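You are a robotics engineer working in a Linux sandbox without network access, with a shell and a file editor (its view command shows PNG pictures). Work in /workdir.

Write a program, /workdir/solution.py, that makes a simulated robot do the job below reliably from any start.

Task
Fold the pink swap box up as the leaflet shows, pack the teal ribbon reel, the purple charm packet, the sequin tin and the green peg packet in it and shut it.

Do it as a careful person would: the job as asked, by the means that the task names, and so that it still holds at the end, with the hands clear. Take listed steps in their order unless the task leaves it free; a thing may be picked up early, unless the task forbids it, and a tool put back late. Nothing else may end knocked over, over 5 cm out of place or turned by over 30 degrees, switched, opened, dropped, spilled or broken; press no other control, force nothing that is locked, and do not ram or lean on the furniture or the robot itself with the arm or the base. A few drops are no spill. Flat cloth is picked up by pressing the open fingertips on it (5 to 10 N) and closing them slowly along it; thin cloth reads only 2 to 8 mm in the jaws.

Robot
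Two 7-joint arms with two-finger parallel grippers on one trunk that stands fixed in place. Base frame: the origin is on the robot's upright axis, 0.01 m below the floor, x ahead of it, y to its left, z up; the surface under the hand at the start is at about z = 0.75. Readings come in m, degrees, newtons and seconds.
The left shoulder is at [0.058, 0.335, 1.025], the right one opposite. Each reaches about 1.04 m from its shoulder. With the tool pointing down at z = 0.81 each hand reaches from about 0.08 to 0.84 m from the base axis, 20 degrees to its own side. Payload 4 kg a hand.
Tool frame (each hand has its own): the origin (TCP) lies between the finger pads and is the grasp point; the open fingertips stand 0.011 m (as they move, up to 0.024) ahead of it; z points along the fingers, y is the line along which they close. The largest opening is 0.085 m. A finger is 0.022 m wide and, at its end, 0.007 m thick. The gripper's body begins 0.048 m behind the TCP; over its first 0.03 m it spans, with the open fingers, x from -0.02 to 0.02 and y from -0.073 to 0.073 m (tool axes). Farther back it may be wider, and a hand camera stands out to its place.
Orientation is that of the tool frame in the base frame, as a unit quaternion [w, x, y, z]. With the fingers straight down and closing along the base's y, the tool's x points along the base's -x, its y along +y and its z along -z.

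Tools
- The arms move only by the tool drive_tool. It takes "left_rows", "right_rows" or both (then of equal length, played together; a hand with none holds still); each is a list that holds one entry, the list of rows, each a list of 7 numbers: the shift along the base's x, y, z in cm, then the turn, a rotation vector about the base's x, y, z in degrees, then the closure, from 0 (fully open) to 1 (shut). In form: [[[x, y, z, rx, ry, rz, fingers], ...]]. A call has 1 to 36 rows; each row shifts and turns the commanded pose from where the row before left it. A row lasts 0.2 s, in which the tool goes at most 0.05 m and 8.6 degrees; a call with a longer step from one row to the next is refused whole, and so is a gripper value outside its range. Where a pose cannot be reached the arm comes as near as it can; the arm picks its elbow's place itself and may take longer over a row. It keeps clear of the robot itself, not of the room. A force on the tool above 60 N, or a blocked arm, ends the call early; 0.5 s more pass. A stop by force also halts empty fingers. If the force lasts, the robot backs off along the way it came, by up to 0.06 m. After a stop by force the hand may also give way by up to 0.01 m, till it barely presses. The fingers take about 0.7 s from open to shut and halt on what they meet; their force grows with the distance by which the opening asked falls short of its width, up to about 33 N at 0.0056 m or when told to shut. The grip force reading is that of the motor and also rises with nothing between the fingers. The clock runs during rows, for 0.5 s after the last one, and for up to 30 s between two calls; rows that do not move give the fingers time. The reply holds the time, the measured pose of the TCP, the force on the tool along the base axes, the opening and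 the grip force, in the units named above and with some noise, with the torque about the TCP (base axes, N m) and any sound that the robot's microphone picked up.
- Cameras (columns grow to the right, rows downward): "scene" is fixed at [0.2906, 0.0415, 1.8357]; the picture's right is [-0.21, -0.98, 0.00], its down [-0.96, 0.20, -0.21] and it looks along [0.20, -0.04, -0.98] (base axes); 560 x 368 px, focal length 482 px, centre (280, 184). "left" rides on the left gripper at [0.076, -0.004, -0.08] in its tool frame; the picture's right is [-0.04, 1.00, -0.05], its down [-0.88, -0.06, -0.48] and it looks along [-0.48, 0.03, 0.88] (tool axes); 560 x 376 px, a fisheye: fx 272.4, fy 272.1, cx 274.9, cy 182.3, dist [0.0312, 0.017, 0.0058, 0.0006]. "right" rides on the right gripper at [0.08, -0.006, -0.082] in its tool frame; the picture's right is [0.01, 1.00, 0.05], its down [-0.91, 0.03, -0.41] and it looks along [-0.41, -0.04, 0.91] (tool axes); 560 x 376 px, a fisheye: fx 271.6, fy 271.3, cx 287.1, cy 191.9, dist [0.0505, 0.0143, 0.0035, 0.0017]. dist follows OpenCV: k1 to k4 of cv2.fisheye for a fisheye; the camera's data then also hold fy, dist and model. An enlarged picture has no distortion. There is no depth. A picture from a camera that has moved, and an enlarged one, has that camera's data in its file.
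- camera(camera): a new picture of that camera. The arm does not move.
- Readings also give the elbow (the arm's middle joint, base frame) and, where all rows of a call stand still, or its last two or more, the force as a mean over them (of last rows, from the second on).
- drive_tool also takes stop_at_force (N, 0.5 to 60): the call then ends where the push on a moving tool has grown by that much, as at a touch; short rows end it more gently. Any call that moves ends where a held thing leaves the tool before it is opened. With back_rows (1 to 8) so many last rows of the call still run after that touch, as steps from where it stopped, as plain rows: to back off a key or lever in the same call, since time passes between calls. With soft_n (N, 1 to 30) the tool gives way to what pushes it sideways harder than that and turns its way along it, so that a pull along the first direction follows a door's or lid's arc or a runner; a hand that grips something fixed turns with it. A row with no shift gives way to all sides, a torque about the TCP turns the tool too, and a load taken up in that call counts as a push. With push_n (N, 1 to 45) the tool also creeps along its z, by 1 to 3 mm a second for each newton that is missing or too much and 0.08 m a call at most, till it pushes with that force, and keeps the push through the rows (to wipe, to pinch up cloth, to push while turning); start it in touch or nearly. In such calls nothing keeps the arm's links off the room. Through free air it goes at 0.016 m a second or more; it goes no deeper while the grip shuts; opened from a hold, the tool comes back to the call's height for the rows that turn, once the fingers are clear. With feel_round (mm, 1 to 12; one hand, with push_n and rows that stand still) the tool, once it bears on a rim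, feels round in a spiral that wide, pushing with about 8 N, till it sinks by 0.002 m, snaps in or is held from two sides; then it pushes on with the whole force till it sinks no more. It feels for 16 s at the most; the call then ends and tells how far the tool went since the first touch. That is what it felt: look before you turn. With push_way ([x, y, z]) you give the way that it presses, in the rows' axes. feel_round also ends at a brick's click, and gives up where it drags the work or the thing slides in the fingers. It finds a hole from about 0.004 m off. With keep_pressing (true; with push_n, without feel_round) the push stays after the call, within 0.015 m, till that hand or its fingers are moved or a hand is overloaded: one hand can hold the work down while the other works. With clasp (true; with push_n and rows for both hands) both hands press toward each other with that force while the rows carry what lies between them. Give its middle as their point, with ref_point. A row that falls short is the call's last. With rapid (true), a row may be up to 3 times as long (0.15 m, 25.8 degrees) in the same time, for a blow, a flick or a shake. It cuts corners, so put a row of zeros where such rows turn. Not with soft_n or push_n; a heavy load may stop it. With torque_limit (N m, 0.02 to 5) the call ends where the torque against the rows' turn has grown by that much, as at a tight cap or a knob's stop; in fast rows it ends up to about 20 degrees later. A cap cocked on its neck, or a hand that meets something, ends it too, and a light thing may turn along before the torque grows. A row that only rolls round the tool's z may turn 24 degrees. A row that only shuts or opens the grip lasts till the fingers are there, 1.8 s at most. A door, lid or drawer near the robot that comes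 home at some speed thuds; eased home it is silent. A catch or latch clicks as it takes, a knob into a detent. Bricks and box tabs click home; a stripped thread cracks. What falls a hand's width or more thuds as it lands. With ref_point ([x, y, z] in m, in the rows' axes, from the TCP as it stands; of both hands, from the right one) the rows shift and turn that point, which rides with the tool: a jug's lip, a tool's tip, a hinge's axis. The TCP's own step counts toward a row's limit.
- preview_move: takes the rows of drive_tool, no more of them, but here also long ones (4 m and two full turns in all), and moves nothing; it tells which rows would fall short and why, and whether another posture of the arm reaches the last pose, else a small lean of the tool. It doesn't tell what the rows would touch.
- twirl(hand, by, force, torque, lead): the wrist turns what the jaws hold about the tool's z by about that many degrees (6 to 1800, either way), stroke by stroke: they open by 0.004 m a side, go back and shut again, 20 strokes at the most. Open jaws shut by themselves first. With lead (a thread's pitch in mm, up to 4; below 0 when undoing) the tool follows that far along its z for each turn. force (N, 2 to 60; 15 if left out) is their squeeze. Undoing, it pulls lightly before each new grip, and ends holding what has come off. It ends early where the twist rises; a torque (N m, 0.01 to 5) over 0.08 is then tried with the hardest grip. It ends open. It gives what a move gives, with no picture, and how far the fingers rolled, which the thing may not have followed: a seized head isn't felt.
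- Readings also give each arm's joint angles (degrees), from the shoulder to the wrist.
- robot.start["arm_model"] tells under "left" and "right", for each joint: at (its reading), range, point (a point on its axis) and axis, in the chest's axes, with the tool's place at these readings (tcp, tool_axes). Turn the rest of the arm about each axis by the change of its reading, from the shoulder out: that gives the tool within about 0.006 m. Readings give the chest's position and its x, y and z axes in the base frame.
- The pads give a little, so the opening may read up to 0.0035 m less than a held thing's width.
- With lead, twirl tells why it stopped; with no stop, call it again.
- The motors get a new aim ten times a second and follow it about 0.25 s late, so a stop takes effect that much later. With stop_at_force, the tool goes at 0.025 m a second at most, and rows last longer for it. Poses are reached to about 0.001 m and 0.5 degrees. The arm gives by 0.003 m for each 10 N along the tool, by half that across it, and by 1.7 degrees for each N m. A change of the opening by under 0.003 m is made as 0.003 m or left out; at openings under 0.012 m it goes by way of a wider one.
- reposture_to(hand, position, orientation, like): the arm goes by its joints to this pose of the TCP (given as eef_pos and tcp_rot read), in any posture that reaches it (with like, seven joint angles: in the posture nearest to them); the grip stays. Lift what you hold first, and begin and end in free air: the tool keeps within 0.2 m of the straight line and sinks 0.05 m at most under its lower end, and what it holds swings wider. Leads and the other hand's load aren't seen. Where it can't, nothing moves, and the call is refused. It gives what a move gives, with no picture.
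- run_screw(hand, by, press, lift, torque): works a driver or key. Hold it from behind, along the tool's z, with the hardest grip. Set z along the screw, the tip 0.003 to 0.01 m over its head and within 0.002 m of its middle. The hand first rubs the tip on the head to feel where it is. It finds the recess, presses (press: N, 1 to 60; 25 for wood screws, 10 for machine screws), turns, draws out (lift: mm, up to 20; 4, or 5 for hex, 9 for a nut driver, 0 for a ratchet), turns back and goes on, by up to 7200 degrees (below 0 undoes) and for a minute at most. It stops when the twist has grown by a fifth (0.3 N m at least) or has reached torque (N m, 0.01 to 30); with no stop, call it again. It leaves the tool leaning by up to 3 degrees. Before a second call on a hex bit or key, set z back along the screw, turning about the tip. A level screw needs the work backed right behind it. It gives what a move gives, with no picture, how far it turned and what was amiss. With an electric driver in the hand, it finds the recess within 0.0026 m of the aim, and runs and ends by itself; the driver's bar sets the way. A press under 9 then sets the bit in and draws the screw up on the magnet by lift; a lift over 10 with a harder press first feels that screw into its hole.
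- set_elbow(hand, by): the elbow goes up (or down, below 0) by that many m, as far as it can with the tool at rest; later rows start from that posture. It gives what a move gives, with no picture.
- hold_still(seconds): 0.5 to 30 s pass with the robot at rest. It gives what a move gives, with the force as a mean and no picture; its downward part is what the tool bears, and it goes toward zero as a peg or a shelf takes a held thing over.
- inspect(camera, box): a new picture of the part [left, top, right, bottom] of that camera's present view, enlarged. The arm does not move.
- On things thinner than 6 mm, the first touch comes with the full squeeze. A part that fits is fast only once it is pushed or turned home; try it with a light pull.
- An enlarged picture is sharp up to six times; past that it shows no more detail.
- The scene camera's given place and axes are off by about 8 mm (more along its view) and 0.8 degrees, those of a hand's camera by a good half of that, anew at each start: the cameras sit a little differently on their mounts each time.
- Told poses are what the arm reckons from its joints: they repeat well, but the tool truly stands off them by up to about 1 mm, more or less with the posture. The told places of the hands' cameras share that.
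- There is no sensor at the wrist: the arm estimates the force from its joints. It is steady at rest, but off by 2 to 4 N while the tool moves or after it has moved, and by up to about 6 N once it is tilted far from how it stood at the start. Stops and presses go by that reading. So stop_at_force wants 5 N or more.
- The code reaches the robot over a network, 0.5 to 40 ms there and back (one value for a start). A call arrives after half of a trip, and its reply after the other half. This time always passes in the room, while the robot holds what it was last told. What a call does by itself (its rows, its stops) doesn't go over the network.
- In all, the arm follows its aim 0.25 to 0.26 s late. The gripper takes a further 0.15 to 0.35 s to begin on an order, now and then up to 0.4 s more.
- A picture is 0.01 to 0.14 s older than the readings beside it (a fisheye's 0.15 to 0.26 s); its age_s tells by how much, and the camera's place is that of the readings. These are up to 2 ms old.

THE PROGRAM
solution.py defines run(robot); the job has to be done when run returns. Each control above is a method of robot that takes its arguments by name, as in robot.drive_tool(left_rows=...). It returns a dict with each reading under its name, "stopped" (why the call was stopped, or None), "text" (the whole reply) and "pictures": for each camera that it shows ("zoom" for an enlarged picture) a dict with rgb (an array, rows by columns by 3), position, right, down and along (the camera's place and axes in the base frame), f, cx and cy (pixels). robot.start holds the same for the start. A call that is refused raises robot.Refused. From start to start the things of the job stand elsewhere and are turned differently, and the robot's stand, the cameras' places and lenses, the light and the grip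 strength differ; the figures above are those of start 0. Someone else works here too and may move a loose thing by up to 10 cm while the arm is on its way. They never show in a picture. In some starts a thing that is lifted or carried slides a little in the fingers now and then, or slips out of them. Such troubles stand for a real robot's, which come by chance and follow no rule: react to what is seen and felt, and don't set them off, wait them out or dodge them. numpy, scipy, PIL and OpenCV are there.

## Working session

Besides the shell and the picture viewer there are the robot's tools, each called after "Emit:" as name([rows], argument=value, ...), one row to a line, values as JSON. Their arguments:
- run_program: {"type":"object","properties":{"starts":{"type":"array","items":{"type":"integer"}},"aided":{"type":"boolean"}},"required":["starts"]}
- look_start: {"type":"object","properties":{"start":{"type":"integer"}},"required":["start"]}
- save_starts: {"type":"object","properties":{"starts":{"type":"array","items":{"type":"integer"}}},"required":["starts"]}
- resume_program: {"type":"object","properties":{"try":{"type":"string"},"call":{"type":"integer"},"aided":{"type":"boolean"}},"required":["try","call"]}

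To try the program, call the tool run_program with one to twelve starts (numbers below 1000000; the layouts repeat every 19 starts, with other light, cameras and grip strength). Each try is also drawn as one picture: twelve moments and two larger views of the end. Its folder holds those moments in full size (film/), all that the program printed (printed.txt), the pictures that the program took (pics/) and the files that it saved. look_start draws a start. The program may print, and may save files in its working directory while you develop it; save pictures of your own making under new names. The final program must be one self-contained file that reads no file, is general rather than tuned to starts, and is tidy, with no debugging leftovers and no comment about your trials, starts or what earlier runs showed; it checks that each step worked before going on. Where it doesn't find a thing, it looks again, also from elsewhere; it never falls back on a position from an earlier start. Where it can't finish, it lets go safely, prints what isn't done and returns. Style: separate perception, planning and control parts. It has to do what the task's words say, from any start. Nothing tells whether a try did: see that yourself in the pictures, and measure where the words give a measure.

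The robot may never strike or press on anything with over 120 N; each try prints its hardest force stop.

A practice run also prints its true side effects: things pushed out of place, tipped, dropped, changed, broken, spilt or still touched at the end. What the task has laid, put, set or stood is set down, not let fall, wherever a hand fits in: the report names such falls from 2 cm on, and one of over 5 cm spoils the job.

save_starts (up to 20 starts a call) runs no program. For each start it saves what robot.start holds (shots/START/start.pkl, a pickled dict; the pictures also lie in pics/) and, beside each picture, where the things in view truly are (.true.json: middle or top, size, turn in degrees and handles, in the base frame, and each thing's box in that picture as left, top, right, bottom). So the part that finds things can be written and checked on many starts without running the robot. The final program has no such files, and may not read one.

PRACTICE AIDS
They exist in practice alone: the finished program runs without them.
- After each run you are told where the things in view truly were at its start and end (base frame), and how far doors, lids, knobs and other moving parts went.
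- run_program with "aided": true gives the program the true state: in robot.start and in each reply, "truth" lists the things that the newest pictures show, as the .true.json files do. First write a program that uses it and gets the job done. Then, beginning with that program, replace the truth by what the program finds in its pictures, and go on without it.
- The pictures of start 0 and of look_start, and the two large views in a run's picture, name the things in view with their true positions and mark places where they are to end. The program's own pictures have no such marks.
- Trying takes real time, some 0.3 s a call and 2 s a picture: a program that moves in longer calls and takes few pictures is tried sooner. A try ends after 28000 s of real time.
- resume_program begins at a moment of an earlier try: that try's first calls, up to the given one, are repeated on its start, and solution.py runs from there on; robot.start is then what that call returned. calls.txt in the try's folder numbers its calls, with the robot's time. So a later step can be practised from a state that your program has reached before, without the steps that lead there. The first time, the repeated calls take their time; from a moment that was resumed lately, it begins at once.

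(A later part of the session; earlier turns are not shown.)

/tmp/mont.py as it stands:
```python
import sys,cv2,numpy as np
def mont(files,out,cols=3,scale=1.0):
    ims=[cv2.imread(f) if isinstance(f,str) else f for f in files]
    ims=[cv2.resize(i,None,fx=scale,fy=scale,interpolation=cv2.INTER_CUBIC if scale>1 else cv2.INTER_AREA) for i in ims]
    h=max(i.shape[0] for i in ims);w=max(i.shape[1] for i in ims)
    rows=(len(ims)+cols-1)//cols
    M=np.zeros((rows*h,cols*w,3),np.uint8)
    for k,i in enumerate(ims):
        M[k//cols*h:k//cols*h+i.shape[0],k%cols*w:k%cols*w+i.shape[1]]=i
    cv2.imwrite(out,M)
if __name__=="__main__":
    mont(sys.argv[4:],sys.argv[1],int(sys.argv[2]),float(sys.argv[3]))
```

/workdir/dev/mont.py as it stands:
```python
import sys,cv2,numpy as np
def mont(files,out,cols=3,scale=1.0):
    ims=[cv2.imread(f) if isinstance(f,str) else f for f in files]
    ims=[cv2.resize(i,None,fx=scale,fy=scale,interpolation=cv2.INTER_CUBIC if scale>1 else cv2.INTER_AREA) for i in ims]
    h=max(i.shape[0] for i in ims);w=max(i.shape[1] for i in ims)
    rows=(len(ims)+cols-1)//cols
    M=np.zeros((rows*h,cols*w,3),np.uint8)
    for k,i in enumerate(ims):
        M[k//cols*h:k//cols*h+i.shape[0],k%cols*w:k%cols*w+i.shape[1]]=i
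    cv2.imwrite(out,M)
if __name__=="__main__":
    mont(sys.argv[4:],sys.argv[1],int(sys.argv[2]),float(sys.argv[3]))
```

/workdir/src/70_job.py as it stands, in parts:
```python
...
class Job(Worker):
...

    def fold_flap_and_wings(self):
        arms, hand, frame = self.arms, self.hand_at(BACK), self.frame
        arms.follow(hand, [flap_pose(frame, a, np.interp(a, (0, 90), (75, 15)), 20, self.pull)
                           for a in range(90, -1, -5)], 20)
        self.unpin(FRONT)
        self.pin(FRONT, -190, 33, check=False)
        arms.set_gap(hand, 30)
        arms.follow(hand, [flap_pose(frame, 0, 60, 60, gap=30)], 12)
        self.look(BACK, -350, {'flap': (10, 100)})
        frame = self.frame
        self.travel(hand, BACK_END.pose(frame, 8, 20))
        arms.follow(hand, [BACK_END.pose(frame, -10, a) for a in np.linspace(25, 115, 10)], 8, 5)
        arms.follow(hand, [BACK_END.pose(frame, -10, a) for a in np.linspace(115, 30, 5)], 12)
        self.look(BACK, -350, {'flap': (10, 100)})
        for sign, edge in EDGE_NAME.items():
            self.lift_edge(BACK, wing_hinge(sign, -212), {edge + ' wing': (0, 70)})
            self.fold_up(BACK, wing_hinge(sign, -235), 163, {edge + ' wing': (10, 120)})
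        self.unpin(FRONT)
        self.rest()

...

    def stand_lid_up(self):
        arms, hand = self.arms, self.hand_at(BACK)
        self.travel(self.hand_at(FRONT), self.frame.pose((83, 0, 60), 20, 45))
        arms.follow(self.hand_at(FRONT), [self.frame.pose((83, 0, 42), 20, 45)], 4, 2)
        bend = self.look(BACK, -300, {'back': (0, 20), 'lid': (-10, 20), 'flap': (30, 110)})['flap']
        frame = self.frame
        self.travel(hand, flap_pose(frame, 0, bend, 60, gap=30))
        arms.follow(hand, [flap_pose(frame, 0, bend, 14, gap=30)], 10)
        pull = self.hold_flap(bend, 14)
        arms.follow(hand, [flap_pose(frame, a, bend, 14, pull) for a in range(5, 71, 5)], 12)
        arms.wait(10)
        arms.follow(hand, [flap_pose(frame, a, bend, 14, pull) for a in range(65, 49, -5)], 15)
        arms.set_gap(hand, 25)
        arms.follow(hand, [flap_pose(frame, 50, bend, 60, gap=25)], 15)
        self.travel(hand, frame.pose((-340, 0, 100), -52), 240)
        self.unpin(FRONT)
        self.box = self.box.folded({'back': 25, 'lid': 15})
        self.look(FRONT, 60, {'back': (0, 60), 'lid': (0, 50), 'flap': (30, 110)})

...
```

```bash
cd /workdir
grep -v '^$' runs/047_start0/printed.txt | grep -v -E '^[0-9]+ (rest|look|overviews|survey|sight) ' | cut -c1-150 | sed -n 1,175p
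```

```text
== survey 0 t 0.0
6 CAL 0.77 [-4 -2 2 y0] [477.7  61.4 747.4]
17 feel_surface r -70,0,69 e 0,0,-1 F -0,-0,0  [-4 -2 2 y0] 
18 feel_surface r -69,1,24 e 1,1,-1 F -0,-1,0  [-4 -2 2 y0] 
19 feel_surface r -70,0,6 e 0,0,16 F -0,0,1 STOP [-4 -2 2 y0] 
20 feel_surface r -70,-0,5 e 0,-0,4 F -1,2,8  [-4 -2 2 y0] 
22 CAL 0.69 [1 0 -0 y0] [480.3  57.5 749.6]
22 ITEM teal ribbon reel [595. 380.] q0.94 32x32 yaw 90 ([0.595, 0.382, 0.759], [0.048, 0.048, 0.018], 146.0, 0)
22 ITEM purple charm packet [ 644. -377.] q0.94 55x36 yaw 63 ([0.643, -0.376, 0.759], [0.052, 0.035, 0.019], 62.0, 0)
22 ITEM sequin tin [428. 412.] q0.96 32x32 yaw 90 ([0.426, 0.412, 0.76], [0.047, 0.047, 0.019], 52.0, 0)
22 ITEM green peg packet [ 498. -311.] q0.99 58x35 yaw 0 ([0.497, -0.311, 0.758], [0.059, 0.034, 0.017], 176.0, 0)
== make_room 22 t 54.8
25 ITEM green peg packet [ 497. -312.] q0.95 58x34 yaw 176 ([0.497, -0.311, 0.758], [0.059, 0.034, 0.017], 176.0, 0)
26 pick r -370,7,60 e 0,-1,0 F 1,0,-0 g56.3/0  [1 0 -0 y0] 
27 pick r -370,7,28 e 0,-0,-0 F 1,-0,1 g56.3/0  [1 0 -0 y0] 
28 pick r -370,8,7 e 0,0,-1 F 2,-1,1 g56.3/0  [1 0 -0 y0] 
29 squeeze r -370,8,7 e 0,0,-1 F 2,-1,1 g33.1/9  [1 0 -0 y0] 
30 squeeze r -370,8,7 e 0,0,-1 F 2,-1,1 g32.8/30  [1 0 -0 y0] 
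31 put_down r -370,7,40 e 0,-0,-0 F 1,-1,-1 g32.8/30  [1 0 -0 y0] 
32 put_down r -507,52,40 e 0,-0,0 F 2,-1,0 g32.8/30  [1 0 -0 y0] 
33 put_down r -507,53,7 e 0,-0,1 F 1,0,4 g32.8/29  [1 0 -0 y0] 
34 put_down r -507,53,6 e -0,-0,-0 F 0,-0,2 g40.9/0  [1 0 -0 y0] 
35 put_down r -507,53,40 e 0,-0,-0 F 1,-1,0 g40.9/0  [1 0 -0 y0] 
== raise_near_side 37 t 77.8
38 pin l 15,0,70 e 0,0,0 F 1,1,-2  [1 0 -0 y0] 
39 pin l 15,0,61 e 0,0,1 F 1,1,-1  [1 0 -0 y0] 
40 pin l 15,-0,15 e -0,-0,1 F 1,-0,-0  [1 0 -0 y0] 
41 pin l 15,0,5 e -0,0,17 F 5,6,33  [1 0 -0 y0] 
42 pin l 15,0,5 e -3,-3,17 F 1,2,32  [1 0 -0 y0] 
44 LOOK fit 0.75 [1 -0 -0 y0] moved 1 
45 lift_edge r -0,147,70 e -0,0,-0 F 1,-1,0  [1 -0 -0 y0] 
46 lift_edge r -0,147,10 e -0,1,-0 F 1,-1,1  [1 -0 -0 y0] 
47 lift_edge r 0,139,0 e 0,11,3 F -1,17,12  [1 -0 -0 y0] 
48 lift_edge r 0,139,0 e 0,11,3 F -1,17,12  [1 -0 -0 y0] 
49 lift_edge r -0,131,27 e -0,14,-1 F -1,17,5  [2 -1 -0 y0] NS=33
50 lift_edge r -1,151,27 e -1,1,-0 F 0,-1,-0  [2 -1 -0 y0] NS=11
52 LOOK fit 0.73 [1 -0 -0 y0] moved 1 NS 8/11
53 lift_edge r 0,146,70 e 0,-0,0 F 0,-0,-0  [1 -0 -0 y0] 
54 lift_edge r -1,146,9 e -1,-1,-0 F 1,-1,-0  [1 -0 -0 y0] 
55 lift_edge r 1,138,0 e 1,10,3 F -1,15,11  [1 -0 -0 y0] 
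56 lift_edge r 1,138,0 e 1,15,3 F -2,24,14  [1 -0 -0 y0] 
57 lift_edge r 0,122,26 e 0,6,-1 F -0,7,1  [2 -3 -0 y0] NS=46
58 lift_edge r -0,149,27 e -0,-1,0 F 0,-1,-0  [1 -3 -0 y0] NS=19
60 LOOK fit 0.76 [0 -0 -0 y-1] moved 3 NS 13/19
61 fold_up r -25,145,70 e 0,-0,-0 F -0,0,-0  [0 -0 -0 y-1] 
62 fold_up r -25,145,3 e -0,-0,0 F 1,-0,-0  [0 -0 -0 y-1] 
63 fold_up r -25,63,23 e -0,5,9 F -5,13,19  [1 -1 -0 y-1] NFE=-19 NBE=-19 NS=144
64 fold_up   [1 -1 -0 y-1] NFE=-63 NBE=-63 NS=156
65 fold_up r -25,116,30 e -0,-0,-0 F 0,-0,0  [1 -1 -0 y-1] NFE=-34 NBE=-34 NS=92
67 LOOK fit 0.79 [2 -0 -0 y-1] moved 0 NS 93/92 NFE -33/-34 NBE -40/-34
68 unpin l 18,6,16 e 0,0,0 F 1,-0,-2  [3 2 -0 y0] 
69 unpin l 18,6,71 e 0,-0,-0 F 1,2,-3  [3 2 -0 y0] 
== slide_to_work_place 71 t 155.8
73 LOOK fit 0.78 [1 -1 -0 y0] moved 4 
74 slide_to_work_place r -0,80,70 e -0,-0,0 F 0,-1,-0 g40.0/0  [1 -1 -0 y0] 
75 slide_to_work_place r -0,80,60 e -0,-0,0 F 1,-1,-0 g40.0/0  [1 -1 -0 y0] 
76 slide_to_work_place r 0,80,25 e 0,-0,0 F 0,-2,0 g40.0/0  [1 -1 -0 y0] 
77 slide_to_work_place r 0,80,25 e 0,-0,0 F 0,-1,0 g2.9/28  [1 -2 -0 y0] NS=90
78 slide_to_work_place r -9,132,25 e 0,0,-0 F 0,-1,1 g2.9/28  [-14 51 -0 y-5] 
79 slide_to_work_place r -9,131,25 e -0,-0,0 F -0,-1,1 g40.0/0  [-15 50 -0 y-5] 
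81 LOOK fit 0.59 [-0 -0 -0 y-0] moved 52 
== raise_far_side 83 t 180.2
84 pin r -14,0,70 e 1,0,-0 F 2,-2,0  [-0 -0 -0 y-0] 
85 pin r -15,-1,61 e 0,-1,1 F 2,-2,1  [-0 -0 -0 y-0] 
86 pin r -15,-0,15 e 0,-0,1 F 1,-3,-0  [-0 -0 -0 y-0] 
87 pin r -14,-1,5 e 1,-1,17 F -6,-1,37  [-0 -0 -0 y-0] 
88 pin r -14,-1,5 e 4,-0,17 F -0,-1,35  [-0 -0 -0 y-0] 
90 LOOK fit 0.51 [-0 0 -0 y0] moved 1 
91 lift_edge l 1,-145,69 e 1,1,-1 F 0,0,-5  [-0 0 -0 y0] 
92 lift_edge l -0,-146,10 e -0,1,0 F 1,1,-1  [-0 0 -0 y0] 
93 lift_edge l 1,-139,1 e 1,-11,4 F -1,-16,-1  [-0 0 -0 y0] 
94 lift_edge l 1,-139,1 e 1,-11,4 F -0,-16,-1  [-0 1 -0 y0] 
95 lift_edge l 1,-126,33 e 1,-9,5 F -0,-13,3  [1 2 -0 y0] FS=42
96 lift_edge l 0,-149,27 e 0,1,-0 F -1,1,-1  [1 2 -0 y0] FS=16
98 LOOK fit 0.48 [-0 0 -0 y-0] moved 2 FS 17/16
99 fold_up l 26,-144,69 e 1,2,-1 F 1,-0,-3  [-0 0 -0 y-0] 
100 fold_up l 25,-147,71 e -0,-1,1 F 1,1,-3  [-0 0 -0 y-0] 
101 fold_up l 24,-146,4 e -1,-1,1 F -1,-1,-2  [-0 0 -0 y-0] 
102 fold_up l 25,-64,26 e -0,-6,12 F 3,-3,15  [-0 0 -0 y-0] FFE=-11 FS=141 FBE=-11
103 fold_up   [-0 -1 -0 y-0] FFE=-28 FS=147 FBE=-28
104 fold_up l 25,-117,31 e -0,-1,1 F -0,1,-3  [-0 -1 -0 y-0] FFE=-13 FS=87 FBE=-13
106 LOOK fit 0.49 [-0 -0 -0 y-0] moved 1 FS 87/87 FFE -13/-13 FBE -12/-13
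== fold_ears 106 t 233.7
107 fold_ear l 96,129,71 e 0,-1,1 F 1,0,-3  [-0 -0 -0 y-0] 
108 fold_ear l 96,129,16 e 0,-1,1 F 2,0,-1  [-0 -0 -0 y-0] 
109 fold_ear l 62,52,16 e 0,-1,1 F 1,1,-2  [-0 -0 -0 y-0] NFE=145 NS=88
110 fold_ear l 116,62,16 e 0,-1,1 F 1,-2,-2  [-0 -0 -0 y-0] NFE=78 NS=86
111 fold_ear l 96,-132,71 e 0,-1,1 F 1,1,-2  [-0 -0 -0 y-0] 
112 fold_ear l 96,-131,15 e 0,-1,0 F -0,1,-2  [-0 -0 -0 y-0] 
113 fold_ear l 62,-53,16 e -0,-1,1 F 1,0,-4  [-0 -0 -0 y-0] FFE=147 FS=84
114 fold_ear l 116,-65,17 e 0,-1,2 F 1,0,-3  [-0 -0 -0 y-0] FFE=79 FS=82
116 LOOK fit 0.59 [0 -0 -0 y-0] moved 0 NS 87/86 FS 82/82 NFE 79/78 FFE 79/79
117 unpin r -19,-2,16 e -0,-0,0 F 2,-3,0  [-3 -0 -0 y-0] 
118 unpin r -19,-2,71 e 0,-0,0 F 2,-3,0  [-3 -0 -0 y-0] 
123 pin l 21,-0,70 e 1,-0,-0 F -0,1,-1  [-3 -0 -0 y-0] 
124 pin l 20,-0,60 e 0,-0,-0 F 1,1,-0  [-3 -0 -0 y-0] 
125 pin l 20,-1,13 e 0,-1,-1 F -1,0,0  [-3 -0 -0 y-0] 
126 pin l 20,-0,5 e -0,-0,17 F 6,4,40  [-3 -0 -0 y-0] 
127 pin l 20,-0,5 e -4,-2,17 F 0,1,38  [-3 -0 -0 y-0] 
129 LOOK fit 0.71 [1 0 -0 y-0] moved 4 
130 fold_ear r -96,130,70 e -1,0,-0 F 0,-1,-0  [1 0 -0 y-0] 
131 fold_ear r -96,130,15 e -1,-0,-0 F -0,-1,0  [1 0 -0 y-0] 
132 fold_ear r -56,57,15 e -1,-1,0 F -0,-1,-0  [1 0 -0 y-0] NBE=159
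133 fold_ear r -117,63,15 e -1,-1,0 F 1,-1,-1  [1 0 -0 y-0] NBE=85
134 fold_ear r -96,-131,70 e -0,-0,-0 F -0,-0,-1  [1 0 -0 y-0] 
135 fold_ear r -96,-130,15 e -1,-0,0 F -0,-0,0  [1 0 -0 y-0] 
136 fold_ear r -55,-58,15 e -0,-0,-0 F -0,0,0  [1 0 -0 y-0] FBE=159
137 fold_ear r -116,-64,15 e -1,-0,-0 F 0,-2,-1  [1 0 -0 y-0] FBE=86
139 LOOK fit 0.71 [-0 -0 -0 y-0] moved 1 NS 87/87 FS 83/82 NBE 85/85 FBE 85/86
140 unpin l 26,2,16 e -0,-1,-0 F 0,2,-1  [3 1 -0 y1] 
141 unpin l 27,2,71 e 0,-1,-0 F 2,3,-2  [3 1 -0 y1] 
== raise_front_wall 145 t 319.9
146 pin r -25,0,70 e 0,0,-0 F 1,-2,-0  [3 1 -0 y1] 
147 pin r -25,0,60 e 0,0,0 F 1,-4,0  [3 1 -0 y1] 
148 pin r -24,1,14 e 1,1,0 F 1,-2,-0  [3 1 -0 y1] 
149 pin r -24,1,4 e 1,1,16 F -5,3,31  [3 1 -0 y1] 
150 pin r -24,1,4 e 3,-1,16 F 0,1,30  [3 1 -0 y1] 
152 LOOK fit 0.53 [-0 0 -0 y0] moved 3 
153 lift_edge l 201,-0,70 e 1,-0,0 F -1,-0,-2  [-0 0 -0 y0] 
154 lift_edge l 200,0,10 e 0,0,1 F 1,-1,-0  [-0 0 -0 y0] 
155 lift_edge l 191,0,0 e 9,0,3 F 19,1,5  [-0 0 -0 y0] 
156 lift_edge l 191,0,0 e 9,0,3 F 19,1,5  [-0 0 -0 y0] 
157 lift_edge l 169,0,40 e 4,0,3 F 9,-1,5  [-1 0 -0 y0] top=14 inner=42
158 lift_edge l 200,1,34 e -0,1,0 F 3,0,-1  [-1 0 -0 y0] top=0 inner=16
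160 LOOK fit 0.56 [-0 1 -0 y0] moved 2 inner 14/16
161 raise_front_wall l 188,1,70 e -0,1,0 F 0,2,-1 g36.0/0  [-0 1 -0 y0] 
162 raise_front_wall l 187,1,25 e -1,1,0 F 1,2,-2 g36.0/0  [-0 1 -0 y0] 
163 raise_front_wall l 158,1,17 e 1,1,1 F 3,1,-1 g36.5/1  [-0 1 -0 y0] top=3 inner=19
164 raise_front_wall l 64,1,87 e -1,1,3 F 2,-1,2 g36.5/0  [-0 1 -0 y0] top=12 inner=38 front=80 FFE=88 NFE=88 FS=80 NS=83
165 raise_front_wall l 161,1,76 e -0,1,1 F -1,1,-1 g36.0/0  [-0 1 -0 y0] top=4 inner=21 front=39 FFE=79 NFE=78
167 LOOK fit 0.47 [-0 1 -0 y0] moved 0 front 46/39 inner 15/21
== fold_wall_top 167 t 363.2
168 fold_wall_top l 185,2,70 e -0,2,0 F -1,0,-2  [-0 1 -0 y0] 
169 fold_wall_top l 185,1,51 e -0,1,1 F -0,1,-2  [-0 1 -0 y0] 
170 fold_wall_top l 81,0,64 e 1,0,1 F 6,2,1  [-0 1 -0 y0] top=10 inner=27 front=92 FFE=99 NFE=101
171 fold_wall_top l 68,-1,55 e 5,-1,18 F 16,7,37  [-0 1 -0 y0] top=47 inner=34 front=94 FFE=112 NFE=120 NS=81
172 fold_wall_top l 71,-1,45 e -6,-1,12 F -1,3,20  [-0 1 -0 y0] top=90 inner=40 front=87 FFE=89 NFE=89 FS=89 NS=89
173 fold_wall_top l 160,0,56 e -0,0,1 F 3,-0,-2  [-0 1 -0 y0] top=45 inner=22 front=51 FFE=85 NFE=87 FS=87
175 LOOK fit 0.44 [1 2 -0 y0] moved 2 front 50/51 inner 27/22
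== tuck_inner_wall 175 t 382.0
176 tuck_inner_wall l 157,-1,71 e -1,-1,1 F 1,-0,-1 g42.0/0  [1 2 -0 y0] 
177 tuck_inner_wall l 158,0,55 e -0,0,1 F 2,1,-3 g42.0/0  [1 2 -0 y0] 
178 tuck_inner_wall l 69,-0,31 e -0,-0,2 F 2,-2,1 g42.0/0  [1 2 -0 y0] top=83 inner=34 front=90 FFE=94 NFE=90
179 tuck_inner_wall l 71,-0,26 e -0,-0,4 F 3,1,4 g34.8/1  [1 2 -0 y0] top=91 inner=40 FS=89
180 tuck_inner_wall l 74,-1,22 e -1,-1,4 F 3,-0,5 g29.6/2  [1 2 -0 y0] top=97 inner=45 FFE=91
181 tuck_inner_wall l 78,-1,18 e 0,-1,4 F 2,-0,5 g22.0/6  [1 2 -0 y0] inner=61
182 tuck_inner_wall l 78,-1,18 e -2,-1,6 F 2,0,8 g21.2/16  [1 1 -0 y0] inner=63
183 tuck_inner_wall l 79,-1,18 e -3,-1,5 F -1,-0,3 g20.0/28  [1 1 -0 y0] top=91 inner=71
184 tuck_inner_wall l 79,-1,18 e -3,-1,0 F -3,-3,-5 g19.7/26  [1 1 -0 y0] top=89 inner=73
185 tuck_inner_wall l 79,-1,18 e -3,-1,8 F 1,2,14 g19.7/26  [1 1 -0 y0] 
186 tuck_inner_wall l 80,-1,18 e -3,-1,-2 F -2,-2,-10 g18.8/25  [1 2 -0 y0] top=87 inner=77
187 tuck_inner_wall l 80,-1,18 e -2,-1,8 F 0,3,12 g18.3/22  [1 2 -0 y0] top=84 inner=80
188 tuck_inner_wall l 82,-1,19 e -0,-1,-1 F -0,-2,-9 g14.5/31  [2 2 1 y0] top=73 inner=98
189 tuck_inner_wall l 83,-1,18 e 0,-1,8 F 5,2,11 g13.3/29  [2 2 -0 y0] top=71 inner=102
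190 tuck_inner_wall l 83,-1,18 e 0,-1,-1 F 2,-2,-11 g12.5/25  [2 2 1 y0] inner=104
191 tuck_inner_wall l 84,-0,18 e 1,-0,8 F 5,4,11 g10.7/16  [2 2 -0 y0] inner=108
192 tuck_inner_wall l 84,-1,18 e 2,-1,-2 F 3,-1,-10 g9.9/15  [1 2 -0 y0] top=69
193 tuck_inner_wall l 83,-0,18 e -0,-0,1 F 1,0,-2 g17.1/0  [1 2 -0 y0] top=75 inner=104
194 tuck_inner_wall l 83,-1,17 e -1,-1,1 F 2,-1,-2 g27.3/0  [2 2 -0 y0] 
195 tuck_inner_wall l 83,-1,68 e -0,-1,2 F 0,-1,-2 g27.3/0  [2 2 -0 y0] 
196 tuck_inner_wall l 83,-0,68 e -0,-0,2 F 1,-1,-3  [2 2 -0 y0] 
   > heard: click, click
197 tuck_inner_wall l 79,-1,51 e -2,-1,10 F -1,3,16  [2 2 -0 y0] top=88 inner=91
198 tuck_inner_wall l 81,-0,72 e 0,-0,2 F 1,0,-2  [2 2 -0 y0] 
200 LOOK fit 0.52 [1 0 -0 y0] moved 1 NS 89/90 FS 92/90 front 88/89
201 unpin r -29,4,17 e 0,1,1 F 3,-3,-0  [-1 2 -0 y0] 
202 unpin r -29,4,72 e 0,1,1 F 1,-2,-1  [-1 2 -0 y0] 
== raise_back_wall 207 t 429.4
208 pin l -30,1,70 e -0,1,0 F -2,-1,-2  [-1 2 -0 y0] 
209 pin l -30,0,60 e -0,0,-0 F 0,2,-1  [-1 2 -0 y0] 
210 pin l -30,0,14 e -0,0,-0 F 1,0,-2  [-1 2 -0 y0] 
211 pin l -30,0,7 e -0,0,19 F 10,7,37  [-1 2 -0 y0] 
212 pin l -30,0,7 e -6,-3,19 F 0,0,35  [-1 2 -0 y0] 
214 LOOK fit 0.62 [1 0 -0 y0] moved 2 
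215 lift_edge r -349,1,70 e 0,1,0 F 0,-1,0  [1 0 -0 y0] 
```

```bash
cd /workdir && grep -v '^$' runs/047_start0/printed.txt | grep -v -E '^[0-9]+ (rest|look|overviews|survey|sight|pick) ' | sed -n '176,$p' | grep -E -v 'pin . .*,(70|69|71|60|61|59|14|13|15) e' | cut -c1-130 | sed 's/fold_flap_and_wings/ffw/; s/raise_back_wall/rbw/; s/stand_lid_up/slu/; s/-0\b/0/g' | awk '!(/put_down|squeeze/ && !/STOP/)'
```

```text
219 lift_edge r -326,-1,31 e -6,-1,3 F -12,1,9  [2 0 0 y0] flap=51
220 lift_edge r -350,0,28 e 1,0,-1 F 1,-1,0  [2 0 0 y0] flap=22
222 LOOK fit 0.60 [1 0 0 y0] moved 1 flap 19/22
223 rbw r -336,0,70 e 1,0,0 F 2,-3,0 g36.0/0  [1 0 0 y0] 
224 rbw r -336,0,24 e 1,0,-1 F 2,-3,0 g36.0/0  [1 0 0 y0] 
225 rbw r -310,0,15 e -1,0,0 F -1,-3,4 g36.0/1  [1 0 0 y0] 
226 hold_flap r -309,-1,15 e 0,-1,-1 F 0,-4,2 g2.9/28  [1 0 0 y0] flap=47
227 hold_flap r -310,1,17 e 10,1,1 F 16,-8,-1 g3.2/28  [0 0 0 y0] flap=44
228 rbw r -70,0,230 e 0,0,-5 F -3,2,-19 g2.9/28  [0 0 0 y0] flap=13 NBE=90 back=90 FBE=90
229 rbw r -70,0,230 e 0,0,-5 F -3,2,-19 g2.9/28  [0 0 0 y0] 
== ffw 229 t 476.2
230 ffw r -304,0,30 e 2,0,9 F 5,2,1 g3.2/27  [-2 0 0 y0] flap=71 NBE=85 back=3 FBE=86
231 unpin l -24,2,17 e -1,0,1 F 0,0,-2  [-5 -3 3 y0 t1] 
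232 unpin l -24,2,72 e 0,0,1 F 0,1,-1  [-4 -3 3 y0 t2] 
236 pin l -191,0,5 e -1,0,17 F 7,8,28  [-5 -2 7 y0 t4] lid=2 flap=73
237 pin l -191,1,5 e -5,-4,17 F 0,2,24  [-5 -3 7 y0 t4] 
238 ffw r -307,0,25 e 0,0,4 F 0,-2,-3 g29.9/0  [-5 -3 7 y-1 t4] lid=0 flap=57
239 ffw r -327,-1,53 e 1,-1,-1 F 1,-3,-1 g29.9/0  [-5 -3 7 y-1 t4] flap=42
241 LOOK fit 0.42 [1 0 7 y0 t4] moved 7 flap 41/42
242 ffw r -348,-1,69 e 1,-1,-1 F 0,0,0  [1 0 7 y0 t4] 
243 ffw r -348,0,17 e 1,0,-1 F 0,-1,0  [1 0 7 y0 t4] 
244 ffw r -291,-1,28 e 0,-1,0 F -2,-1,0  [1 0 7 y0 t4] flap=118
245 ffw r -329,-1,16 e 1,-1,0 F 1,-1,0  [1 0 7 y0 t4] flap=62
247 LOOK fit 0.43 [1 0 7 y0 t4] moved 0 flap 63/62
248 lift_edge r -211,132,70 e 1,-1,0 F 0,-1,0  [1 0 7 y0 t4] 
249 lift_edge r -211,132,9 e 1,0,-1 F 1,0,0  [1 0 7 y0 t4] 
250 lift_edge r -211,128,-2 e 1,14,1 F 5,22,7  [1 0 7 y0 t4] 
251 lift_edge r -211,128,-2 e 1,14,1 F 5,22,7  [1 0 7 y0 t4] 
252 lift_edge r -214,117,18 e -2,12,-3 F 1,17,1  [2 -1 7 y2 t4] NW=25
253 lift_edge r -211,136,22 e 1,-1,-1 F 0,-1,0  [2 -1 7 y2 t4] NW=7
255 LOOK fit 0.48 [1 0 7 y0 t4] moved 2 NW 7/7
256 lift_edge r -211,131,69 e 1,-1,-1 F 0,-1,0  [1 0 7 y0 t4] 
257 lift_edge r -211,132,8 e 1,0,-2 F 0,0,0  [1 0 7 y0 t4] 
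258 lift_edge r -211,127,0 e 1,13,3 F 5,21,19  [1 0 7 y0 t4] 
259 lift_edge r -211,127,0 e 1,14,3 F 3,22,19  [1 0 7 y0 t4] 
260 lift_edge r -213,118,18 e -1,12,-2 F 1,18,5  [1 1 7 y1 t4] NW=34
261 lift_edge r -211,136,22 e 1,-1,-1 F 0,-1,0  [1 1 7 y1 t4] NW=15
263 LOOK fit 0.45 [1 1 7 y1 t4] moved 0 NW 13/15
264 lift_edge r -211,131,69 e 1,-1,-1 F -1,-1,0  [1 1 7 y1 t4] 
265 lift_edge r -211,133,70 e 1,0,0 F 0,0,-1  [1 1 7 y1 t4] 
266 lift_edge r -212,133,9 e 0,1,0 F 1,0,1  [1 1 7 y1 t4] 
267 lift_edge r -212,126,0 e 0,12,3 F 2,18,16  [1 1 7 y1 t4] 
268 lift_edge r -213,126,0 e -1,19,3 F 4,27,19  [1 1 7 y1 t4] 
269 lift_edge r -213,113,19 e -1,7,-2 F -1,9,1  [2 1 7 y2 t4] NW=45
270 lift_edge r -213,138,23 e -1,1,-1 F 0,-1,0  [2 2 7 y2 t4] NW=19
272 LOOK fit 0.47 [1 1 7 y0 t4] moved 1 NW 19/19
273 fold_up r -236,132,69 e -1,1,-1 F 0,-1,0  [1 1 7 y0 t4] 
274 fold_up r -235,132,2 e 0,1,-1 F 0,0,-1  [1 1 7 y0 t4] 
275 fold_up r -235,63,11 e 0,1,2 F 1,0,4  [1 1 7 y0 t4] NW=162
276 fold_up   [1 1 7 y0 t4] 
277 fold_up r -235,106,22 e 0,0,-1 F 0,-1,0  [1 1 7 y0 t4] NW=98
279 LOOK fit 0.45 [1 1 7 y0 t4] moved 1 NW 98/98
280 lift_edge r -212,-132,70 e 0,0,0 F -1,0,0  [1 1 7 y0 t4] 
281 lift_edge r -212,-132,9 e 0,0,0 F 0,-1,0  [1 1 7 y0 t4] 
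282 lift_edge r -213,-123,1 e -1,-8,4 F -1,-12,2  [1 4 7 y-1 t5] 
283 lift_edge r -214,-119,1 e -2,-11,4 F -1,-15,3  [1 6 7 y-1 t5] back=5
284 lift_edge r -212,-106,20 e 0,0,-1 F -1,-1,-1  [0 7 7 y-1 t5] FW=3
285 lift_edge r -213,-137,23 e -1,0,-1 F 0,0,-1  [0 7 7 y-1 t5] 
287 LOOK fit 0.45 [1 1 7 y0 t5] moved 6 FW 4/3
288 lift_edge r -212,-132,69 e 0,1,-1 F 0,1,1  [1 1 7 y0 t5] 
289 lift_edge r -212,-132,9 e 0,0,-1 F 0,-1,-1  [1 1 7 y0 t5] 
290 lift_edge r -213,-126,0 e -1,-12,3 F -1,-16,1  [1 1 8 y0 t5] 
291 lift_edge r -214,-122,1 e -2,-14,3 F -2,-20,1  [1 3 8 y-1 t5] 
292 lift_edge r -215,-114,23 e -3,-8,3 F -2,-13,2  [1 3 8 y-1 t5] FW=38
293 lift_edge r -212,-137,23 e 0,0,-1 F 0,0,0  [1 3 8 y-1 t5] FW=14
295 LOOK fit 0.44 [1 0 8 y0 t5] moved 3 FW 14/14
296 lift_edge r -212,-132,69 e 0,1,-1 F 0,-1,0  [1 0 8 y0 t5] 
297 lift_edge r -212,-132,8 e 0,0,-2 F 0,-1,0  [1 0 8 y0 t5] 
298 lift_edge r -212,-127,2 e 0,-12,4 F 2,-16,2  [1 0 8 y0 t5] 
299 lift_edge r -213,-124,5 e -1,-19,8 F 0,-25,5  [1 0 8 y0 t5] FW=20
300 lift_edge r -213,-112,22 e -1,-7,2 F -1,-9,3  [1 0 8 y0 t5] FW=51
301 lift_edge r -212,-137,21 e 0,0,-2 F 0,0,0  [1 0 8 y0 t5] FW=22
304 LOOK fit 0.45 [2 0 8 y0 t5] moved 1 FW 21/22
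305 fold_up r -235,-131,70 e 0,0,0 F 0,0,0  [2 0 8 y0 t5] 
306 fold_up r -236,-131,3 e -1,1,1 F 1,0,0  [1 0 8 y0 t5] 
307 fold_up r -236,-63,13 e -1,-1,3 F -1,-2,4  [1 0 8 y0 t5] FW=158
308 fold_up   [1 0 8 y0 t5] FW=160
309 fold_up r -236,-105,23 e -1,1,0 F 1,0,0  [1 0 8 y0 t5] FW=95
311 LOOK fit 0.44 [1 0 8 y0 t5] moved 0 FW 97/95
312 unpin l -182,2,16 e -1,1,0 F 1,0,-1  [2 0 0 y0] 
== pack 317 t 666.3
319 LOOK fit 0.40 [1 1 0 y0] moved 1 
324 ITEM teal ribbon reel [596. 382.] q0.93 33x32 yaw 90 ([0.595, 0.382, 0.759], [0.048, 0.048, 0.018], 146.0, 0)
   > stopped in row 2 (left hand): the held thing left the tool; the commanded pose is now the measured one
329 put_down l 341,-182,20 e 0,1,-46 F -1,1,-4 g46.1/0 STOP [1 1 0 y0] 
334 ITEM teal ribbon reel [597. 382.] q0.92 33x32 yaw 0 ([0.595, 0.383, 0.759], [0.048, 0.048, 0.018], 146.0, 0)
338 LOOK fit 0.39 [0 2 0 y0] moved 1 
343 ITEM teal ribbon reel [595. 382.] q0.97 33x32 yaw 135 ([0.595, 0.383, 0.759], [0.048, 0.048, 0.018], 146.0, 0)
356 ITEM teal ribbon reel [461.   4.] q0.98 33x33 yaw 90 ([0.463, 0.003, 0.762], [0.048, 0.048, 0.018], 143.0, 0)
360 LOOK fit 0.40 [0 1 0 y0] moved 1 
365 ITEM sequin tin [426. 411.] q0.94 37x35 yaw 135 ([0.426, 0.412, 0.76], [0.047, 0.047, 0.019], 52.0, 0)
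378 ITEM sequin tin [390.   1.] q0.83 38x37 yaw 153 ([0.392, 0.001, 0.763], [0.047, 0.047, 0.019], 43.0, 0)
382 LOOK fit 0.41 [0 2 0 y0] moved 0 
387 ITEM purple charm packet [ 644. -378.] q0.80 52x37 yaw 61 ([0.643, 0.376, 0.759], [0.052, 0.035, 0.019], 62.0, 0)
   > stopped in row 4 (right hand): the held thing left the tool; the commanded pose is now the measured one
391 squeeze r -419,-204,9 e 1,0,1 F 0,-1,0 g35.1/2 STOP [0 2 0 y0] 
400 ITEM purple charm packet [459.  69.] q0.81 52x38 yaw 0 ([0.46, 0.07, 0.762], [0.052, 0.035, 0.019], 2.0, 0)
404 LOOK fit 0.42 [0 1 0 y0] moved 0 
409 ITEM green peg packet [ 460. -453.] q0.85 56x33 yaw 0 ([0.461, 0.452, 0.758], [0.059, 0.034, 0.017], 0.0, 0)
421 ITEM green peg packet [390.  66.] q0.97 58x34 yaw 0 ([0.391, 0.067, 0.761], [0.059, 0.034, 0.017], 2.0, 0)
== slu 423 t 839.0
424 slu l 83,0,69 e 0,0,-1 F 1,-1,-4  [0 1 0 y0] 
425 slu l 82,0,60 e -1,0,0 F 1,1,-1  [0 1 0 y0] 
426 slu l 81,0,54 e -2,0,12 F 4,7,24  [0 1 0 y0] 
428 LOOK fit 0.69 [1 0 0 y0] moved 1 back 5/5 lid 0/-1 flap 63/62
429 slu r -326,1,70 e 0,1,0 F 2,-2,1 g29.9/0  [1 0 0 y0] 
430 slu r -325,1,56 e 0,1,1 F 2,-3,0 g29.9/0  [1 0 0 y0] 
431 slu r -305,1,15 e -1,1,1 F 0,-2,0 g29.9/0  [1 0 0 y0] 
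432 hold_flap r -299,1,14 e 6,1,0 F 7,-3,0 g3.2/28  [-1 -1 0 y-1] lid=-2 flap=59
433 hold_flap r -304,2,14 e 9,2,0 F 16,-3,-1 g3.2/28  [-6 -2 5 y-1 t3] 
434 slu r -151,0,215 e 0,0,0 F -2,-1,2 g2.9/28  [-6 -2 6 y-1 t3] lid=8 flap=57
435 slu   [-5 -2 6 y-1 t4] 
436 slu r -220,0,180 e 0,0,0 F 1,2,1 g2.9/28  [-4 -2 6 y-1 t4] lid=5 flap=59
437 slu r -220,-1,180 e 0,-1,0 F 1,0,1 g24.9/0  [-4 -2 5 y-1 t3] 
438 slu r -199,0,219 e 0,0,0 F -1,0,0 g24.9/0  [-4 -2 3 y-1 t2] back=7
439 slu r -340,-1,240 e 0,-1,0 F 3,-4,0  [-4 -2 2 y-1 t1] 
440 slu r -340,0,99 e 0,0,-1 F 3,-4,-1  [-3 -2 2 y-1 t1] lid=-2
442 unpin l 84,0,125 e 0,1,0 F 1,1,-2  [0 0 0 y-1] 
444 LOOK fit 0.61 [1 1 0 y0] moved 1 back 3/7 lid 2/-2 flap 62/59
== shut_lid 444 t 886.1
445 shut_lid l 104,0,70 e 0,0,0 F 0,1,0  [1 1 0 y0] 
446 shut_lid l 104,0,35 e 0,0,-1 F -1,3,-2  [1 1 0 y0] 
447 shut_lid l 91,0,34 e -1,0,0 F 1,2,-2  [0 2 0 y0] 
   > stopped in row 17 (right hand): the force on the tool passed its limit at 71 N (the readings are from after the stop); the co
448 shut_lid r -243,-13,14 e -98,-13,2 F -1,-4,1 g6.7/0 STOP [32 -9 1 y1 t1] lid=5 flap=89
   > stopped in row 13 (right hand): the force on the tool passed its limit at 66 N (the readings are from after the stop); the co
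449 shut_lid r -214,-14,18 e -127,-14,-15 F 0,-4,0 STOP [58 -17 1 y-1 t1] 
   > stopped in row 12 (right hand): the force on the tool passed its limit at 64 N (the readings are from after the stop); the co
450 shut_lid r -190,-18,30 e -87,-18,-6 F -1,-3,1 STOP [83 -24 3 y-2 t2] lid=12 flap=93
451 shut_lid l 154,-9,38 e 19,-9,2 F 35,-3,7  [64 -11 3 y2 t1] lid=26 flap=91
   > stopped in row 4 (right hand): the force on the tool passed its limit at 65 N (the readings are from after the stop); the com
452 shut_lid r -207,-24,43 e -100,-24,1 F -2,-3,2 STOP [66 -11 3 y2 t1] lid=22 flap=99
453 shut_lid l 168,1,80 e -2,1,0 F 0,1,-1  [81 -5 0 y3] lid=10 flap=72
454 LOOK fit 0.26 [87 -2 0 y1] moved 8 lid 75/10 flap 100/72
455 shut_lid l 114,0,53 e 2,0,3 F 10,0,9  [71 -3 0 y1] lid=18 flap=101
456 shut_lid l 90,-5,61 e 14,-5,-1 F 31,2,10  [55 -7 2 y1 t1] lid=32 flap=97
   > stopped in row 5 (right hand): the force on the tool passed its limit at 64 N (the readings are from after the stop); the com
457 shut_lid l 91,-6,62 e 9,-6,1 F 1,2,2 r -214,-19,59 e -111,-28,15 F -2,-2,1 STOP [62 -9 0 y2] lid=24
458 shut_lid l 140,1,63 e 0,1,-1 F -2,3,-2  [74 -5 0 y2] lid=17 flap=77
459 shut_lid l 65,1,104 e -1,1,-1 F -1,0,-2  [76 -5 0 y2] 
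460 shut_lid l 65,1,56 e -1,1,8 F -1,2,27  [76 -5 0 y2] flap=75
461 shut_lid r -243,-17,88 e 0,1,-1 F 0,-2,-1  [76 -5 0 y2] flap=62
462 shut_lid l 66,0,89 e 0,0,-1 F 0,1,-1  [76 -5 0 y2] lid=12
468 LOOK fit 0.59 [1 1 0 y0] moved 75 lid 88/12
END top=87 inner=92 front=89 FFE=90 NFE=90 NW=98 lid=12 FS=89 flap=62 NBE=85 back=12 NS=90 FBE=85 FW=95
```

```bash
cd /workdir && grep -E '^(32[6-9]|33[01]|34[6-9]|35[0-3]|39[0-6]|43[3-9]) ' runs/047_start0/printed.txt | cut -c1-170; ls runs/047_start0/ runs/047_start0/film; grep -E '^ *43[3-9]' runs/047_start0/calls.txt | cut -c1-200; python3 dev/mont.py v/a.png 2 1 runs/047_start0/pics/{428_right,444_left}.png
```

```text
326 pick l 341,-182,28 e -0,0,-0 F 1,-0,-2 g71.3/0  [1 1 -0 y0] 
327 pick l 342,-182,7 e 0,1,-1 F 0,1,-2 g71.3/0  [1 1 -0 y0] 
328 squeeze l 342,-182,8 e 0,0,-0 F 1,-0,-2 g47.6/31  [1 1 -0 y0] 
329 put_down l 341,-182,20 e -0,1,-46 F -1,1,-4 g46.1/0 STOP [1 1 -0 y0] 
330 put_down l 341,-182,21 e 0,0,0 F 0,0,-4 g53.9/0  [1 1 -0 y0] 
331 put_down l 341,-181,66 e 0,0,-0 F 2,-0,-3 g53.9/0  [1 1 -0 y0] 
346 pick l 342,-180,8 e 1,0,-0 F 1,1,-3 g70.8/0  [0 2 -0 y0] 
347 squeeze l 342,-180,8 e 1,0,-0 F 1,1,-3 g47.6/3  [0 2 -0 y0] 
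348 squeeze l 342,-180,8 e 1,0,-0 F 1,1,-3 g47.6/19  [0 2 -0 y0] 
349 put_down l 342,-179,66 e 1,1,0 F 2,0,-1 g47.6/18  [0 2 -0 y0] 
350 put_down l -34,-35,66 e -0,0,-0 F 1,0,-1 g47.6/20  [0 2 -0 y0] 
351 put_down l -34,-35,11 e -0,-0,1 F 1,1,0 g47.6/19  [0 2 -0 y0] 
352 put_down l -34,-36,10 e -0,-1,0 F 1,1,-2 g56.0/0  [0 2 -0 y0] 
353 put_down l -33,-35,66 e 1,0,0 F 1,0,-3 g56.0/0  [0 2 -0 y0] 
390 pick r -419,-204,8 e 1,1,0 F -0,-2,0 g59.2/0  [0 2 -0 y0] 
391 squeeze r -419,-204,9 e 1,0,1 F -0,-1,0 g35.1/2 STOP [0 2 -0 y0] 
392 squeeze r -419,-204,9 e 0,0,0 F -0,-1,0 g34.5/19  [0 2 -0 y0] 
393 put_down r -420,-203,66 e -0,1,-0 F 1,-2,-1 g34.5/20  [0 2 -0 y0] 
394 put_down r 32,-35,66 e 0,-0,-0 F 1,-1,-1 g34.5/19  [0 2 -0 y0] 
395 put_down r 33,-36,12 e 1,-1,2 F 0,0,4 g34.5/20  [0 2 -0 y0] 
396 put_down r 32,-36,12 e 0,-1,2 F 1,-0,0 g42.9/0  [0 2 -0 y0] 
433 hold_flap r -304,2,14 e 9,2,0 F 16,-3,-1 g3.2/28  [-6 -2 5 y-1 t3] 
434 stand_lid_up r -151,0,215 e -0,0,0 F -2,-1,2 g2.9/28  [-6 -2 6 y-1 t3] lid=8 flap=57
435 stand_lid_up   [-5 -2 6 y-1 t4] 
436 stand_lid_up r -220,0,180 e 0,0,-0 F 1,2,1 g2.9/28  [-4 -2 6 y-1 t4] lid=5 flap=59
437 stand_lid_up r -220,-1,180 e -0,-1,-0 F 1,0,1 g24.9/0  [-4 -2 5 y-1 t3] 
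438 stand_lid_up r -199,-0,219 e 0,-0,0 F -1,-0,-0 g24.9/0  [-4 -2 3 y-1 t2] back=7
439 stand_lid_up r -340,-1,240 e -0,-1,-0 F 3,-4,-0  [-4 -2 2 y-1 t1] 
runs/047_start0/:
calls.txt
film
film.png
looks.pkl
pics
printed.txt
solution.py
states.json

runs/047_start0/film:
00_0s.png
01_47s.png
02_81s.png
03_103s.png
04_151s.png
05_218s.png
06_304s.png
07_422s.png
08_587s.png
09_691s.png
10_809s.png
11_934s.png
433 853.7 s drive_tool
434 859.8 s drive_tool
435 870.3 s hold_still
436 873.2 s drive_tool
437 875.1 s drive_tool
438 876.4 s drive_tool
439 879.5 s drive_tool[ WARN:0@0.011] global loadsave.cpp:275 findDecoder imread_('runs/047_start0/pics/428_right.png'): can't open/read file: check file path/integrity
[ WARN:0@0.011] global loadsave.cpp:275 findDecoder imread_('runs/047_start0/pics/444_left.png'): can't open/read file: check file path/integrity
Traceback (most recent call last):
  File "/workdir/dev/mont.py", line 12, in <module>
    mont(sys.argv[4:],sys.argv[1],int(sys.argv[2]),float(sys.argv[3]))
    ~~~~^^^^^^^^^^^^^^^^^^^^^^^^^^^^^^^^^^^^^^^^^^^^^^^^^^^^^^^^^^^^^^
  File "/workdir/dev/mont.py", line 4, in mont
    ims=[cv2.resize(i,None,fx=scale,fy=scale,interpolation=cv2.INTER_CUBIC if scale>1 else cv2.INTER_AREA) for i in ims]
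         ~~~~~~~~~~^^^^^^^^^^^^^^^^^^^^^^^^^^^^^^^^^^^^^^^^^^^^^^^^^^^^^^^^^^^^^^^^^^^^^^^^^^^^^^^^^^^^^^^
cv2.error: OpenCV(4.12.0) /io/opencv/modules/imgproc/src/resize.cpp:4208: error: (-215:Assertion failed) !ssize.empty() in function 'resize'
```

View /workdir/v/a.png

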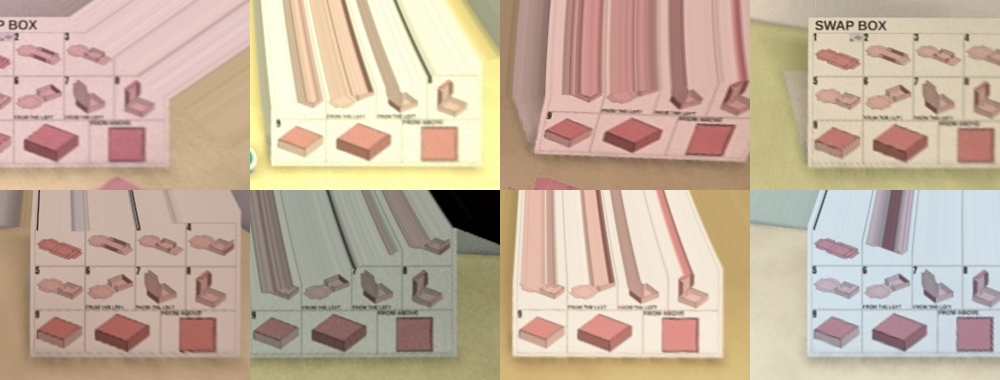

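```bash
cd /workdir && ls runs/047_start0/pics/*.png | xargs -n1 basename | tr '\n' ' '
```

```text
000_left.png 000_right.png 000_scene.png 007_left.png 008_right.png 010_left.png 013_left.png 018_right.png 021_right.png 033_right.png 057_right.png 068_right.png 079_right.png 088_right.png 095_right.png 105_right.png 115_left.png 125_left.png 135_left.png 147_left.png 161_right.png 173_right.png 187_left.png 196_left.png 204_left.png 213_left.png 239_left.png 254_right.png 263_right.png 283_right.png 290_right.png 298_right.png 307_right.png 317_right.png 324_right.png 333_right.png 341_right.png 351_right.png 359_right.png 367_left.png 372_left.png 382_left.png 387_left.png 392_left.png 405_left.png 410_left.png 415_left.png 428_left.png 432_left.png 438_right.png 451_right.png 455_left.png 461_right.png 473_right.png 480_right.png 497_left.png 508_left.png 522_left.png 
```

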